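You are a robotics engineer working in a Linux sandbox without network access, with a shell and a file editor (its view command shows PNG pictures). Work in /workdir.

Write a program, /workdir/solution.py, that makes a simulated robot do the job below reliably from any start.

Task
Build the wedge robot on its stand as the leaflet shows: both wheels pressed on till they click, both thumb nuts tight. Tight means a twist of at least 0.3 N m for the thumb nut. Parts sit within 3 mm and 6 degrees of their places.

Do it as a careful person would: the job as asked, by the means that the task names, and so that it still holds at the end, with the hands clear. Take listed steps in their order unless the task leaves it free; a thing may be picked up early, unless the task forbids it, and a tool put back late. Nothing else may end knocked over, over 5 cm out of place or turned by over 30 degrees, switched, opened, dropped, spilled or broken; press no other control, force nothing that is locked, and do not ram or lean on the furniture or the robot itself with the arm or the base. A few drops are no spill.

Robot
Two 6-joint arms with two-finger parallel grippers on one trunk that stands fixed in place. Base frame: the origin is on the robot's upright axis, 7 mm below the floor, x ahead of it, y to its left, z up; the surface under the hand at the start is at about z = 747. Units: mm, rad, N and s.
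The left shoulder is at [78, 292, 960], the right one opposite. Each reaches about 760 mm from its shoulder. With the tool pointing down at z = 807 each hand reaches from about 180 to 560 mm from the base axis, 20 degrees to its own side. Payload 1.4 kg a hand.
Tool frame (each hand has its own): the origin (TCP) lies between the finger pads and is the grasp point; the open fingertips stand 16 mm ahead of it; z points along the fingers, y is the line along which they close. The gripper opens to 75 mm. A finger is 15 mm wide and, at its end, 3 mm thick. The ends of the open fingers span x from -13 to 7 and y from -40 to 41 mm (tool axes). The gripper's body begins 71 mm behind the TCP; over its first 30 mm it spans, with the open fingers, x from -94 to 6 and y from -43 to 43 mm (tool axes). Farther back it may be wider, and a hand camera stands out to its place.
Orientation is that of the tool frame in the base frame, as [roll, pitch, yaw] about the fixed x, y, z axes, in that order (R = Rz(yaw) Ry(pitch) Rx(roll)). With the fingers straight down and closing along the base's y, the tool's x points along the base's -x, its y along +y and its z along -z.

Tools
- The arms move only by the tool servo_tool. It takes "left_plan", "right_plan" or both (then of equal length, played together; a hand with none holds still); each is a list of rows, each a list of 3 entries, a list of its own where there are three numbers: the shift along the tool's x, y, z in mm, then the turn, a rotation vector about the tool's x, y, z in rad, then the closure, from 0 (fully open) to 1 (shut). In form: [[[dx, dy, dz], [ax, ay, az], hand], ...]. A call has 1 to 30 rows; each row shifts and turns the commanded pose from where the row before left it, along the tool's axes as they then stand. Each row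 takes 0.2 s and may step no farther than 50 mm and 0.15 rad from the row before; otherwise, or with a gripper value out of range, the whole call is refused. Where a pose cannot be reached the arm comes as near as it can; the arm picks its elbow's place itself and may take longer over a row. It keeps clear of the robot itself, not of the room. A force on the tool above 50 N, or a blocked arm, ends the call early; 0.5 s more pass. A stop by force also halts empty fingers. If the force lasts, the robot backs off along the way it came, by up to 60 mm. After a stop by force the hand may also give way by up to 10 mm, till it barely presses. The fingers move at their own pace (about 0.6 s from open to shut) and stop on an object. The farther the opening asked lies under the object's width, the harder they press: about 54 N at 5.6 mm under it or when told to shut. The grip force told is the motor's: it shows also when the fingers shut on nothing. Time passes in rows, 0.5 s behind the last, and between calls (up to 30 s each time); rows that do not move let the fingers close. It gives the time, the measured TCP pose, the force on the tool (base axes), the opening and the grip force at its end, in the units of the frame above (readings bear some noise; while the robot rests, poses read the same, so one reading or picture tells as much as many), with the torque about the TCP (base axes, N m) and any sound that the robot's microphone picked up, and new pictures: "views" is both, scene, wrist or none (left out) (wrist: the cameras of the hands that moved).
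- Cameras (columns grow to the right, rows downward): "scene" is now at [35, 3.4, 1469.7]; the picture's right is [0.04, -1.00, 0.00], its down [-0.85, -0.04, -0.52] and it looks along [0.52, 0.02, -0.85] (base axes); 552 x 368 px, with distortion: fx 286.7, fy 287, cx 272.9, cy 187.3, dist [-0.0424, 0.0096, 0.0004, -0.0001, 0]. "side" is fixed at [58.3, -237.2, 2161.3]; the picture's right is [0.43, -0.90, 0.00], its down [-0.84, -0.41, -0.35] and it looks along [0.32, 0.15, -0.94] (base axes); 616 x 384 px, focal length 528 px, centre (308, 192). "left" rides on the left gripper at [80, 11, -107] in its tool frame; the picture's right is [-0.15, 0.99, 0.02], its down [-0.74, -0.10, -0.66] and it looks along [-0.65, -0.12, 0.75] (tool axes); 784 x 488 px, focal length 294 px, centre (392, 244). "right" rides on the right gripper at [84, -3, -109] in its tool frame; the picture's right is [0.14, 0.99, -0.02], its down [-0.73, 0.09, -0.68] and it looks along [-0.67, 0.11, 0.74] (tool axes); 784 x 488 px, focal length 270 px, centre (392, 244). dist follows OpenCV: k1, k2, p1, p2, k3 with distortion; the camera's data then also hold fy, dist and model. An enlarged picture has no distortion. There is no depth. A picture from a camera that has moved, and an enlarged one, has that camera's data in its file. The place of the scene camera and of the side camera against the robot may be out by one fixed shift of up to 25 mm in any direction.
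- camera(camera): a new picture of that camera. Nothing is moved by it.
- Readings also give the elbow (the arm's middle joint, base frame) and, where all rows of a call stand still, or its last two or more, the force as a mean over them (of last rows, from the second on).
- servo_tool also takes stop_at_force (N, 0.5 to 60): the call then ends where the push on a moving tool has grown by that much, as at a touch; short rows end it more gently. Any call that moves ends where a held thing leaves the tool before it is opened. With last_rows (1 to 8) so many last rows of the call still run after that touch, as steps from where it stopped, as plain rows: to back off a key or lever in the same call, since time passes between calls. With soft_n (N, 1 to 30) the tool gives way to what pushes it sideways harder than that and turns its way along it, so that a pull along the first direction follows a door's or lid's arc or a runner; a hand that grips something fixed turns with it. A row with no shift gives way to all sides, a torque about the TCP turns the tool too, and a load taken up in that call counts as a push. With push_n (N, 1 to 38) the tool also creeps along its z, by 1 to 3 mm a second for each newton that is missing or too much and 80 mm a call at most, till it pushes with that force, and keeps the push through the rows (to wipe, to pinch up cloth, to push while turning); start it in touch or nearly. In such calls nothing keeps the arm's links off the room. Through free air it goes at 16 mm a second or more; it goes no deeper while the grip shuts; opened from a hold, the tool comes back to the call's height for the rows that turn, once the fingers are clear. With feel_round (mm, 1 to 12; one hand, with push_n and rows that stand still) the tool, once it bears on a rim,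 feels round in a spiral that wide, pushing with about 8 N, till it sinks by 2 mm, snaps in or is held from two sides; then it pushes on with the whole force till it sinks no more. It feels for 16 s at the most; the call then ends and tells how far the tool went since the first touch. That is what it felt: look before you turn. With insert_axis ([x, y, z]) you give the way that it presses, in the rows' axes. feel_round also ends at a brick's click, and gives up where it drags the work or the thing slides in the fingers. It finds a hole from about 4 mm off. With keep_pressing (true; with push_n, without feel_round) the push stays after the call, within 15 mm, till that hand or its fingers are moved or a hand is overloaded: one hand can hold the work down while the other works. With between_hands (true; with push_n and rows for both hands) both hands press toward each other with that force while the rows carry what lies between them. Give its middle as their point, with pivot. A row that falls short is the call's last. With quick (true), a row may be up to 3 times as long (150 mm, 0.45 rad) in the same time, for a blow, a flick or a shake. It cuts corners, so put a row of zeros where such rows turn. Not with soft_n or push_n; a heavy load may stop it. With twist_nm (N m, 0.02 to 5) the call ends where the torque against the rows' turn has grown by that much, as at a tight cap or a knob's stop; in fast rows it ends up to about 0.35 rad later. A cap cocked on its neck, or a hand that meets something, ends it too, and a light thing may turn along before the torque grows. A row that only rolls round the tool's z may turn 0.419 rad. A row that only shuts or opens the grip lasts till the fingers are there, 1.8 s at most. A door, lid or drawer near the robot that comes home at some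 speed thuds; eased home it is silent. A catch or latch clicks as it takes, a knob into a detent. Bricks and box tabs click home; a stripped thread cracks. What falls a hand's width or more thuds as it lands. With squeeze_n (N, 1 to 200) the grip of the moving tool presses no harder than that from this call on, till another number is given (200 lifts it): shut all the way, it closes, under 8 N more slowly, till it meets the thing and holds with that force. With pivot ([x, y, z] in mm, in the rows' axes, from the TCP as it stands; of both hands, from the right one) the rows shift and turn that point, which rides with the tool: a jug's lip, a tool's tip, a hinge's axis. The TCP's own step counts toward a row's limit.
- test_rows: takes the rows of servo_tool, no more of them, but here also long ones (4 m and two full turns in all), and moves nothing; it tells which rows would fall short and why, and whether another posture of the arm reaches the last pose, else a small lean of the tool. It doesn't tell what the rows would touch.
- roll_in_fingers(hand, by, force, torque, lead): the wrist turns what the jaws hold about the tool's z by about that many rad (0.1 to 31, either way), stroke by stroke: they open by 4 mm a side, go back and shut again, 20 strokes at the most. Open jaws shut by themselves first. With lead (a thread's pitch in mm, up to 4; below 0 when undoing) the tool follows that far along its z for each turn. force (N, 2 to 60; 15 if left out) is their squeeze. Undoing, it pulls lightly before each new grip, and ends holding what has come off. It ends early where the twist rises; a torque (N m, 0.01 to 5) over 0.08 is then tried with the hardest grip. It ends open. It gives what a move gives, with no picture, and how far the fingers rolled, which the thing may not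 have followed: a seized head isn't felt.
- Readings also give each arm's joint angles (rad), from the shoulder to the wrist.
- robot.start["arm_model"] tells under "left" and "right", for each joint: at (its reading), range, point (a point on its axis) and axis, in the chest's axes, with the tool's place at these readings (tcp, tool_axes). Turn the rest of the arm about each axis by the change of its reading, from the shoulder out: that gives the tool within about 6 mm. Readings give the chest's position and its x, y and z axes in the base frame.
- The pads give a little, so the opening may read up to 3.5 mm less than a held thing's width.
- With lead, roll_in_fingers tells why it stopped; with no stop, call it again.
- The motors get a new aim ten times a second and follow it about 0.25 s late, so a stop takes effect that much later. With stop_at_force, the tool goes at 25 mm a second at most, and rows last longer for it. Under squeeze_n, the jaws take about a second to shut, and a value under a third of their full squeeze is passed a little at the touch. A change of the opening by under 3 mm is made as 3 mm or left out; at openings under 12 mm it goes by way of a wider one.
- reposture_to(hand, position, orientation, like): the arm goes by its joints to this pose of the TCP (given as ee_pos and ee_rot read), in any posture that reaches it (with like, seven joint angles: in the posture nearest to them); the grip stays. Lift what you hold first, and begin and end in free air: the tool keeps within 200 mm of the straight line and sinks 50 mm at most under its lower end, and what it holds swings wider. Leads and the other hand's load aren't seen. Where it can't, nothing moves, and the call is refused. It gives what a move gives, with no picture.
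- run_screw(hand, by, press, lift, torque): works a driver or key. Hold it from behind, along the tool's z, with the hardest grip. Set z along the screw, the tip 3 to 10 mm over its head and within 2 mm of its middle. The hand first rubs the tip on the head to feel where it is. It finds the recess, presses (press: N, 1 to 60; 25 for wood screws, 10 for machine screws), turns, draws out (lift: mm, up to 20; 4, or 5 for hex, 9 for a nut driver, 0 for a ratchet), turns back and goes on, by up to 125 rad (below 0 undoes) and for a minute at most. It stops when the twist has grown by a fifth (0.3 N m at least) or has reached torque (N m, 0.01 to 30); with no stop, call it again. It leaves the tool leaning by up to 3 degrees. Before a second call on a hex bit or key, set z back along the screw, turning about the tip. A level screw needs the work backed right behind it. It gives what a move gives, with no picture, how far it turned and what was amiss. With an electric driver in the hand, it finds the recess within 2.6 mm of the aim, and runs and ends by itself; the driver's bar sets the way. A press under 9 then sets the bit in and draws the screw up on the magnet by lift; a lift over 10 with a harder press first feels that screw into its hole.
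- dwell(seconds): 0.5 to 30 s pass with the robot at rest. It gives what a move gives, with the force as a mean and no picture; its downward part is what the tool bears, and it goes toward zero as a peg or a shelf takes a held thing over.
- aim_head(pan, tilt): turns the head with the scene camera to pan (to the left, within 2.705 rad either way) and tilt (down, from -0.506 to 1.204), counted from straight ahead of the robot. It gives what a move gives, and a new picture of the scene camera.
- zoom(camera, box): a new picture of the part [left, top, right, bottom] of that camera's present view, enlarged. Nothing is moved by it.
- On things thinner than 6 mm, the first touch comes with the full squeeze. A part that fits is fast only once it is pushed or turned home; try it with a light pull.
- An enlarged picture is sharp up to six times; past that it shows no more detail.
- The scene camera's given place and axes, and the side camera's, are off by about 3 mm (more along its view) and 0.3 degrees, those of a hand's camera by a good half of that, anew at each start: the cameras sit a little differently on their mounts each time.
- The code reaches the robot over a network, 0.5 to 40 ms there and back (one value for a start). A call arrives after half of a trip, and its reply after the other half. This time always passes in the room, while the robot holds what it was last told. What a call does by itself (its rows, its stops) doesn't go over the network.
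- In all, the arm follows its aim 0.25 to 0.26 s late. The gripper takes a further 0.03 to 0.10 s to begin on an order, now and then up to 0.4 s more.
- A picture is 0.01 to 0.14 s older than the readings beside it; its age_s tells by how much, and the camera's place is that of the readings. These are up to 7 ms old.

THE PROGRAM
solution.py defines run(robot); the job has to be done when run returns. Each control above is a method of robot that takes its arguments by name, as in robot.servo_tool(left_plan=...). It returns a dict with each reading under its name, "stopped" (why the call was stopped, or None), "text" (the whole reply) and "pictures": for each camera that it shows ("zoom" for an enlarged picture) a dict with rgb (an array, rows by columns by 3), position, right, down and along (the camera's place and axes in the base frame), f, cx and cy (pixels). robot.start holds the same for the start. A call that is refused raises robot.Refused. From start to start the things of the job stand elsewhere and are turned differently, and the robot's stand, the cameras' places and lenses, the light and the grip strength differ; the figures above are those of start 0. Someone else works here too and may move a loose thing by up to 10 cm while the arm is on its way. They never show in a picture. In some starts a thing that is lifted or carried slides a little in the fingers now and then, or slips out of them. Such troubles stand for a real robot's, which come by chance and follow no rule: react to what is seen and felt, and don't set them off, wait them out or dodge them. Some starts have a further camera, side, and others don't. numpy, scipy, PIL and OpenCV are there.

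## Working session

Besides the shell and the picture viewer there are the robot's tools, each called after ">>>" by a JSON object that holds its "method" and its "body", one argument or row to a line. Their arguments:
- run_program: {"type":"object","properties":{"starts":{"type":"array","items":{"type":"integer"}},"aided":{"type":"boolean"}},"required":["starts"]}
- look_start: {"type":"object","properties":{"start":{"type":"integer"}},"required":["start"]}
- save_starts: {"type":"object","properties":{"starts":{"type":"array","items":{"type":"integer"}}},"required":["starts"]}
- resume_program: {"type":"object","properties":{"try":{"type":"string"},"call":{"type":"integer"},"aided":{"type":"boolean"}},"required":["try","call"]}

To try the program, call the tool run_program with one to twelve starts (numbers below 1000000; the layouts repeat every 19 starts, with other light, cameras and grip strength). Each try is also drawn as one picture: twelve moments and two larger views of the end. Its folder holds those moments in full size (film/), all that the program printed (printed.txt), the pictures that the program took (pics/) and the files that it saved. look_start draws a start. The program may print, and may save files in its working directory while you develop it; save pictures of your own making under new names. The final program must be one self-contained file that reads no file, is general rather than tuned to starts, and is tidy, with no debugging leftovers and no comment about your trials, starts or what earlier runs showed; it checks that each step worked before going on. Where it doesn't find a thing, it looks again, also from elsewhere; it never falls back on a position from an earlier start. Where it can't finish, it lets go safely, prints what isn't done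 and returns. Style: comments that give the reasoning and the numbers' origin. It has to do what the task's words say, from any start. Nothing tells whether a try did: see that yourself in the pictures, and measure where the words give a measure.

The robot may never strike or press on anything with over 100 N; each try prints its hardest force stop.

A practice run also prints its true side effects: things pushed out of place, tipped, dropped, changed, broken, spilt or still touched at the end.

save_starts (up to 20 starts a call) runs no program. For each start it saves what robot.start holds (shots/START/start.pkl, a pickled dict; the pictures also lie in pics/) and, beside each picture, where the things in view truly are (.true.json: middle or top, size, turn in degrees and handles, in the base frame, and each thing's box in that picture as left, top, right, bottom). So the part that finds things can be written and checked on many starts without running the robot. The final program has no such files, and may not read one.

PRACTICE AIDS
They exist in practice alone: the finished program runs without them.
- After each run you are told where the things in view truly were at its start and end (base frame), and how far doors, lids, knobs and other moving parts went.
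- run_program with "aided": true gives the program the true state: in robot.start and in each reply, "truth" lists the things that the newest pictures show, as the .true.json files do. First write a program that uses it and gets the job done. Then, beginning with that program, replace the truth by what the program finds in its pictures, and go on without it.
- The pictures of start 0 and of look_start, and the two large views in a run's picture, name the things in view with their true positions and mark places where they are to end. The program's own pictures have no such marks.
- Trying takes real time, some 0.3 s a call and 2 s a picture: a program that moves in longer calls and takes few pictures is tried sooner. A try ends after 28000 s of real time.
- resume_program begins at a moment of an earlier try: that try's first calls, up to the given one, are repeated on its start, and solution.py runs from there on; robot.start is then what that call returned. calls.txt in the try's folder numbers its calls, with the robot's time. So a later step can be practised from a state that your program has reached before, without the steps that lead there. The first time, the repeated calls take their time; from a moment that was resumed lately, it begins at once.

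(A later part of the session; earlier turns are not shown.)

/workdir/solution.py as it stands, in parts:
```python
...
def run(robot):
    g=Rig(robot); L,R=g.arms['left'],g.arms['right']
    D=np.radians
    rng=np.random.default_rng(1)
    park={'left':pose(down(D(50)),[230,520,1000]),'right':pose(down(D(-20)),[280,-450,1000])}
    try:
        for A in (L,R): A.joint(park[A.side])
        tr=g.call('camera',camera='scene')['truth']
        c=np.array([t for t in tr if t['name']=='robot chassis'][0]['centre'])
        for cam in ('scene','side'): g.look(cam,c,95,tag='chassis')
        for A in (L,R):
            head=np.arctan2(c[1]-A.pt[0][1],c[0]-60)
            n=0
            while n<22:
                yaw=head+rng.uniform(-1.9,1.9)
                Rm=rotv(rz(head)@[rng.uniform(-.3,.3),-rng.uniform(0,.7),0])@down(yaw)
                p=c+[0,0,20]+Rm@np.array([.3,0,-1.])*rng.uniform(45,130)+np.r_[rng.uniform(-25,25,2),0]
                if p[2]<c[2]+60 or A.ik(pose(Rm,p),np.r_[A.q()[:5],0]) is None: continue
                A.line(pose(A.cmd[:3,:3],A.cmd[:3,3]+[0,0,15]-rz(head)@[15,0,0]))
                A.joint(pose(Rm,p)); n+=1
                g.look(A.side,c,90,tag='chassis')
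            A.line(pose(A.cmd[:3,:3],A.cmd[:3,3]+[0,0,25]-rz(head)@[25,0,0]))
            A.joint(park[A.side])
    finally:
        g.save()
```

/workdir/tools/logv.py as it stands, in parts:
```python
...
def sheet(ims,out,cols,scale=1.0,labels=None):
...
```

View /workdir/tmp/a.png

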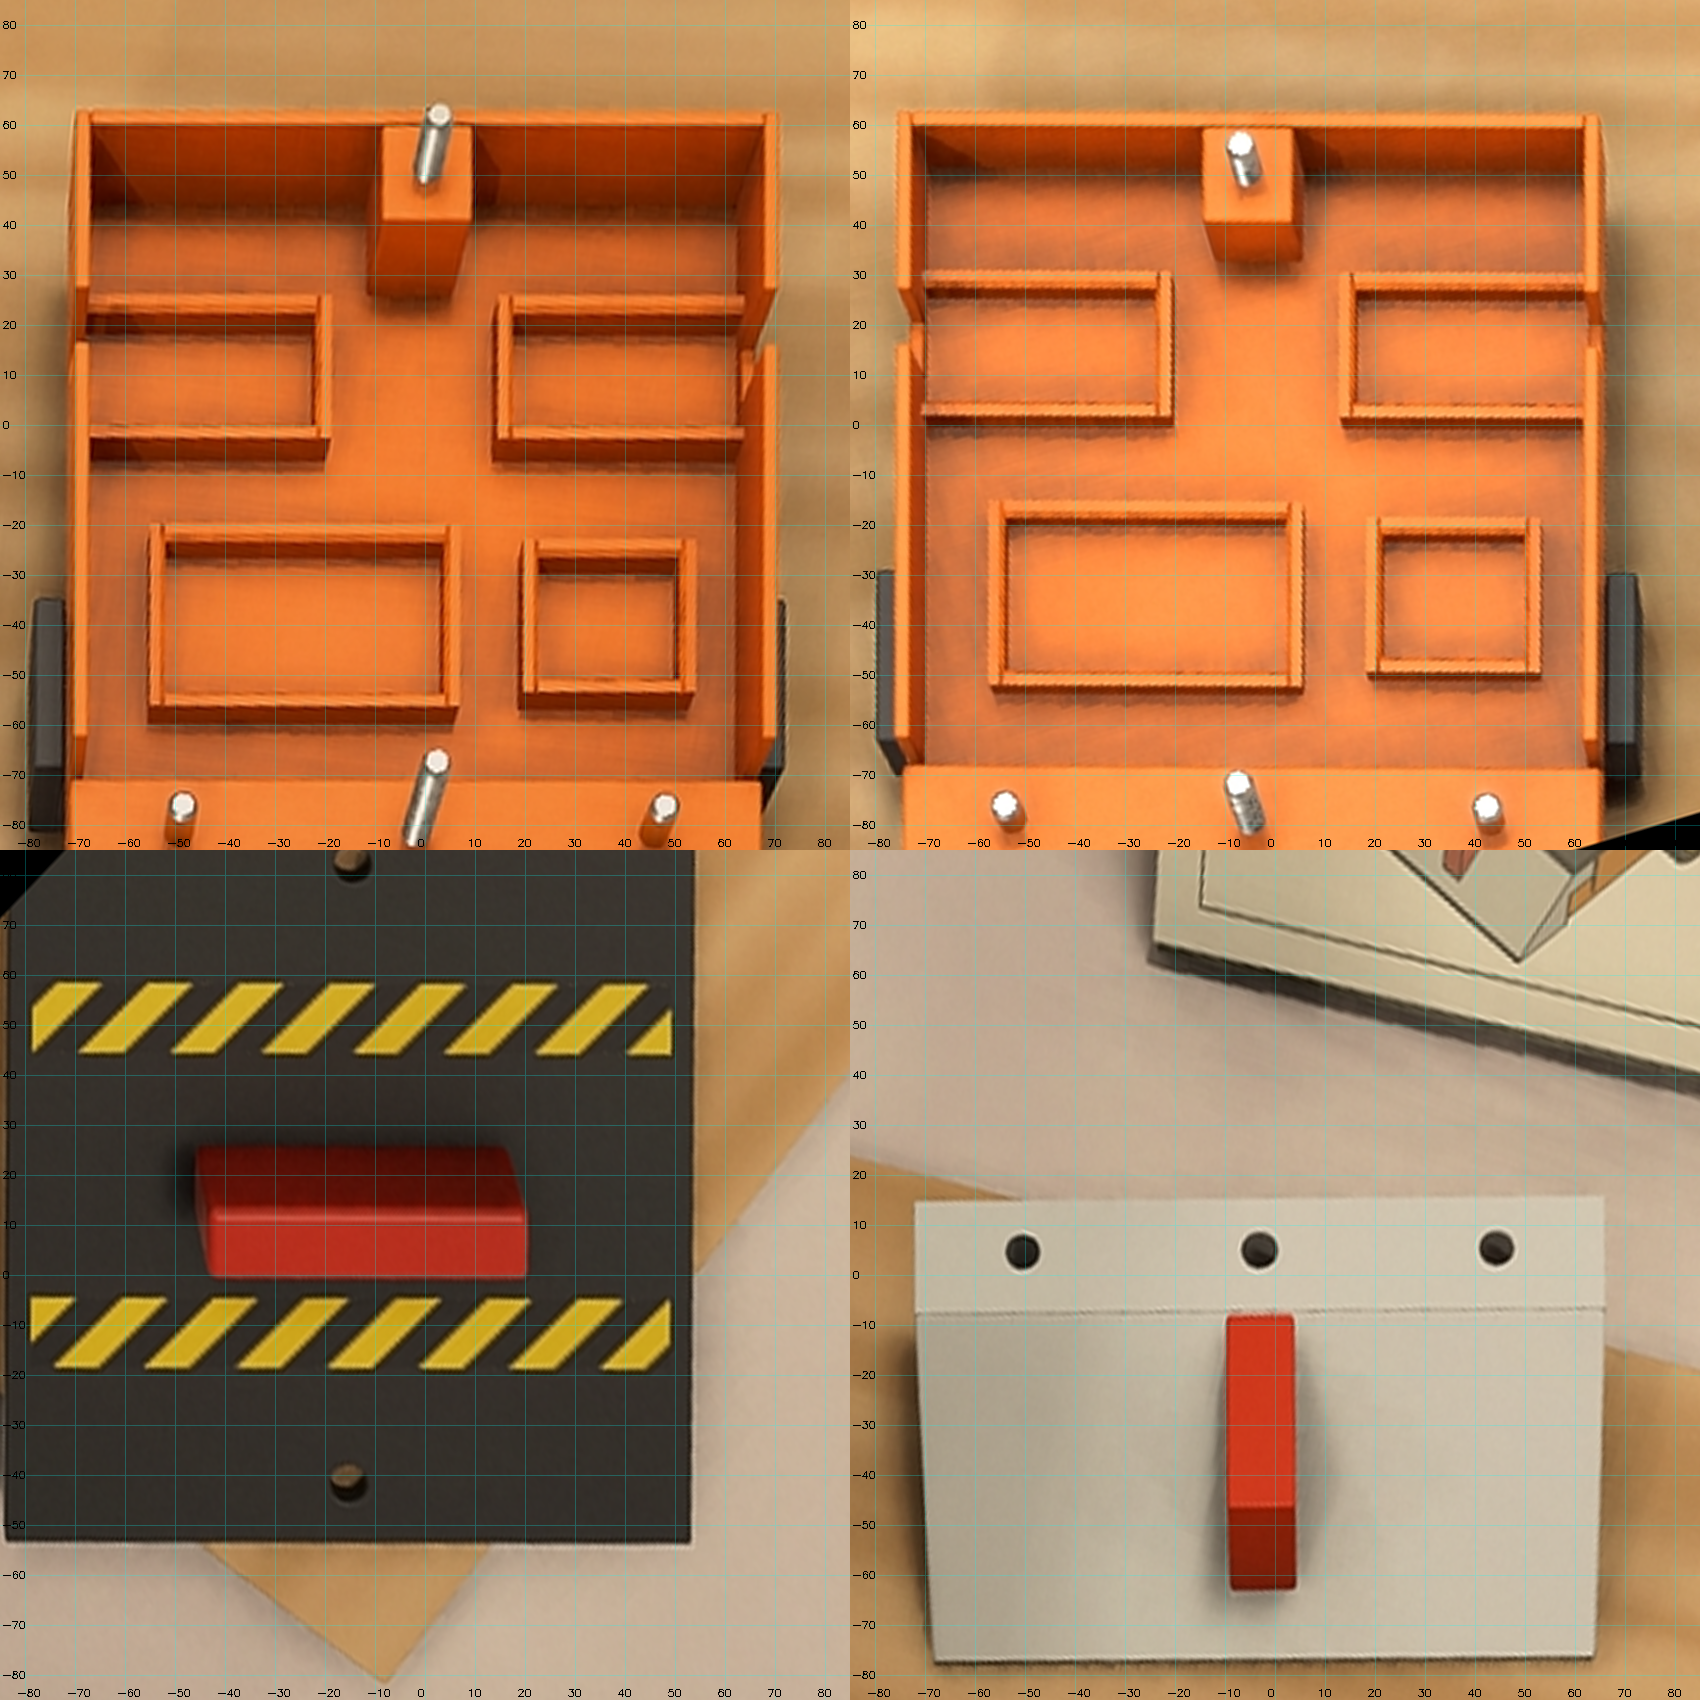

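>>> {"method": "run_program", "body": {
  "starts": [2,15],
  "aided": true
}}

```text
start 2: the program crashed; ended at 10 s after 3 calls; force stops 0; side effects: none; picture: runs/005_start2/film.png
truly, at the start (base frame, mm): gear motor middle [392.0, 50.0, 757.0], turned 102.0 degrees; gear motor middle [437.0, -214.0, 757.0], turned -100.0 degrees; battery pack middle [358.0, 183.0, 757.0], turned -55.0 degrees; radio receiver middle [388.0, -435.0, 756.0], turned -170.0 degrees; front ramp middle [458.0, 253.0, 762.0], turned -5.0 degrees; top plate middle [524.0, -336.0, 757.0], turned 99.0 degrees; robot wheel middle [287.0, 112.0, 770.0], turned 121.0 degrees; robot wheel middle [341.0, -304.0, 770.0], turned 8.0 degrees; thumb nut middle [363.0, -246.0, 754.0], turned 140.0 degrees; thumb nut middle [244.0, 101.0, 754.0], turned 126.0 degrees; robot chassis middle [419.0, -70.0, 788.0], turned -82.0 degrees; wedge work board middle [409.0, -71.0, 755.0], turned -82.0 degrees
truly, at the end (base frame, mm): gear motor middle [392.0, 50.0, 757.0], turned 102.0 degrees; gear motor middle [437.0, -214.0, 757.0], turned -100.0 degrees; battery pack middle [358.0, 183.0, 757.0], turned -55.0 degrees; radio receiver middle [388.0, -435.0, 756.0], turned -170.0 degrees; front ramp middle [458.0, 253.0, 762.0], turned -5.0 degrees; top plate middle [524.0, -336.0, 757.0], turned 99.0 degrees; robot wheel middle [287.0, 112.0, 770.0], turned 121.0 degrees; robot wheel middle [341.0, -304.0, 770.0], turned 8.0 degrees; thumb nut middle [363.0, -246.0, 754.0], turned 140.0 degrees; thumb nut middle [244.0, 101.0, 754.0], turned 126.0 degrees
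Traceback (most recent call last):
  File "solution.py", line 83, in run
    c=np.array([t for t in tr if t['name']=='robot chassis'][0]['centre'])
               ~~~~~~~~~~~~~~~~~~~~~~~~~~~~~~~~~~~~~~~~~~~~~^^^
IndexError: list index out of range

start 15: the program crashed; ended at 9 s after 3 calls; force stops 0; side effects: none; picture: runs/005_start15/film.png
truly, at the start (base frame, mm): gear motor middle [331.0, 118.0, 756.0], turned -49.0 degrees; gear motor middle [328.0, -148.0, 756.0], turned -174.0 degrees; battery pack middle [225.0, 43.0, 756.0], turned -53.0 degrees; radio receiver middle [263.0, -322.0, 755.0], turned 160.0 degrees; front ramp middle [420.0, 194.0, 761.0], turned -84.0 degrees; top plate middle [473.0, -311.0, 756.0], turned 155.0 degrees; robot wheel middle [246.0, 175.0, 768.0], turned 90.0 degrees; robot wheel middle [240.0, -194.0, 768.0], turned -93.0 degrees; thumb nut middle [198.0, -335.0, 753.0], turned -19.0 degrees; thumb nut middle [236.0, 281.0, 753.0], turned 115.0 degrees; robot chassis middle [340.0, -5.0, 785.0], turned -90.0 degrees; wedge work board middle [330.0, -5.0, 754.0], turned -90.0 degrees; wedge robot leaflet middle [658.0, -83.0, 870.0], turned -90.0 degrees
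truly, at the end (base frame, mm): gear motor middle [331.0, 118.0, 756.0], turned -49.0 degrees; gear motor middle [328.0, -148.0, 756.0], turned -174.0 degrees; battery pack middle [225.0, 43.0, 756.0], turned -53.0 degrees; radio receiver middle [263.0, -322.0, 755.0], turned 160.0 degrees; front ramp middle [420.0, 194.0, 761.0], turned -84.0 degrees; top plate middle [473.0, -311.0, 756.0], turned 155.0 degrees; robot wheel middle [246.0, 175.0, 768.0], turned 90.0 degrees; robot wheel middle [240.0, -194.0, 768.0], turned -93.0 degrees; thumb nut middle [198.0, -335.0, 753.0], turned -19.0 degrees; thumb nut middle [236.0, 281.0, 753.0], turned 115.0 degrees
Traceback (most recent call last):
  File "solution.py", line 83, in run
    c=np.array([t for t in tr if t['name']=='robot chassis'][0]['centre'])
               ~~~~~~~~~~~~~~~~~~~~~~~~~~~~~~~~~~~~~~~~~~~~~^^^
IndexError: list index out of range
```

```bash
cd /workdir && sed -i "s/tr=g.call('camera',camera='scene')\['truth'\]/tr=robot.start['truth']/" solution.py
```

```text
(no output)
```

>>> {"method": "run_program", "body": {
  "starts": [2,15],
  "aided": true
}}

```text
start 2: the program ran to its end; ended at 343 s after 201 calls; force stops 0; side effects: none; picture: runs/006_start2/film.png
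truly, at the start (base frame, mm): gear motor middle [392.0, 50.0, 757.0], turned 102.0 degrees; gear motor middle [437.0, -214.0, 757.0], turned -100.0 degrees; battery pack middle [358.0, 183.0, 757.0], turned -55.0 degrees; radio receiver middle [388.0, -435.0, 756.0], turned -170.0 degrees; front ramp middle [458.0, 253.0, 762.0], turned -5.0 degrees; top plate middle [524.0, -336.0, 757.0], turned 99.0 degrees; robot wheel middle [287.0, 112.0, 770.0], turned 121.0 degrees; robot wheel middle [341.0, -304.0, 770.0], turned 8.0 degrees; thumb nut middle [363.0, -246.0, 754.0], turned 140.0 degrees; thumb nut middle [244.0, 101.0, 754.0], turned 126.0 degrees; robot chassis middle [419.0, -70.0, 788.0], turned -82.0 degrees; wedge work board middle [409.0, -71.0, 755.0], turned -82.0 degrees
truly, at the end (base frame, mm): gear motor middle [392.0, 50.0, 757.0], turned 102.0 degrees; gear motor middle [437.0, -214.0, 757.0], turned -100.0 degrees; battery pack middle [358.0, 183.0, 757.0], turned -55.0 degrees; radio receiver middle [388.0, -435.0, 756.0], turned -170.0 degrees; front ramp middle [458.0, 253.0, 762.0], turned -5.0 degrees; top plate middle [524.0, -336.0, 757.0], turned 99.0 degrees; robot wheel middle [287.0, 112.0, 770.0], turned 121.0 degrees; robot wheel middle [341.0, -304.0, 770.0], turned 8.0 degrees; thumb nut middle [363.0, -246.0, 754.0], turned 140.0 degrees; thumb nut middle [244.0, 101.0, 754.0], turned 126.0 degrees

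start 15: the program ran to its end; ended at 330 s after 199 calls; force stops 0; side effects: none; picture: runs/006_start15/film.png
truly, at the start (base frame, mm): gear motor middle [331.0, 118.0, 756.0], turned -49.0 degrees; gear motor middle [328.0, -148.0, 756.0], turned -174.0 degrees; battery pack middle [225.0, 43.0, 756.0], turned -53.0 degrees; radio receiver middle [263.0, -322.0, 755.0], turned 160.0 degrees; front ramp middle [420.0, 194.0, 761.0], turned -84.0 degrees; top plate middle [473.0, -311.0, 756.0], turned 155.0 degrees; robot wheel middle [246.0, 175.0, 768.0], turned 90.0 degrees; robot wheel middle [240.0, -194.0, 768.0], turned -93.0 degrees; thumb nut middle [198.0, -335.0, 753.0], turned -19.0 degrees; thumb nut middle [236.0, 281.0, 753.0], turned 115.0 degrees; robot chassis middle [340.0, -5.0, 785.0], turned -90.0 degrees; wedge work board middle [330.0, -5.0, 754.0], turned -90.0 degrees; wedge robot leaflet middle [658.0, -83.0, 870.0], turned -90.0 degrees
truly, at the end (base frame, mm): gear motor middle [331.0, 118.0, 756.0], turned -49.0 degrees; gear motor middle [328.0, -148.0, 756.0], turned -174.0 degrees; battery pack middle [225.0, 43.0, 756.0], turned -53.0 degrees; radio receiver middle [263.0, -322.0, 755.0], turned 160.0 degrees; front ramp middle [420.0, 194.0, 761.0], turned -84.0 degrees; top plate middle [473.0, -311.0, 756.0], turned 155.0 degrees; robot wheel middle [246.0, 175.0, 768.0], turned 90.0 degrees; robot wheel middle [240.0, -194.0, 768.0], turned -93.0 degrees; thumb nut middle [198.0, -335.0, 753.0], turned -19.0 degrees; thumb nut middle [236.0, 281.0, 753.0], turned 115.0 degrees
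```

```bash
cd /workdir; python3 - <<'EOF'
import sys; sys.path.insert(0,'tools')
from logv import *
L=pickle.load(open('runs/006_start2/log.pkl','rb'))
z=[(i,e) for i,e in enumerate(L) if e['name']=='zoom' and e['args']['camera'] in('left','right')][:6]
sheet([e['pics']['zoom']['rgb'] for i,e in z],'tmp/a.png',2,1,[i for i,e in z])
EOF
df -h /workdir
```

```text
Filesystem      Size  Used Avail Use% Mounted on
/dev/vda        252G  1.9G   80G   3% /
```

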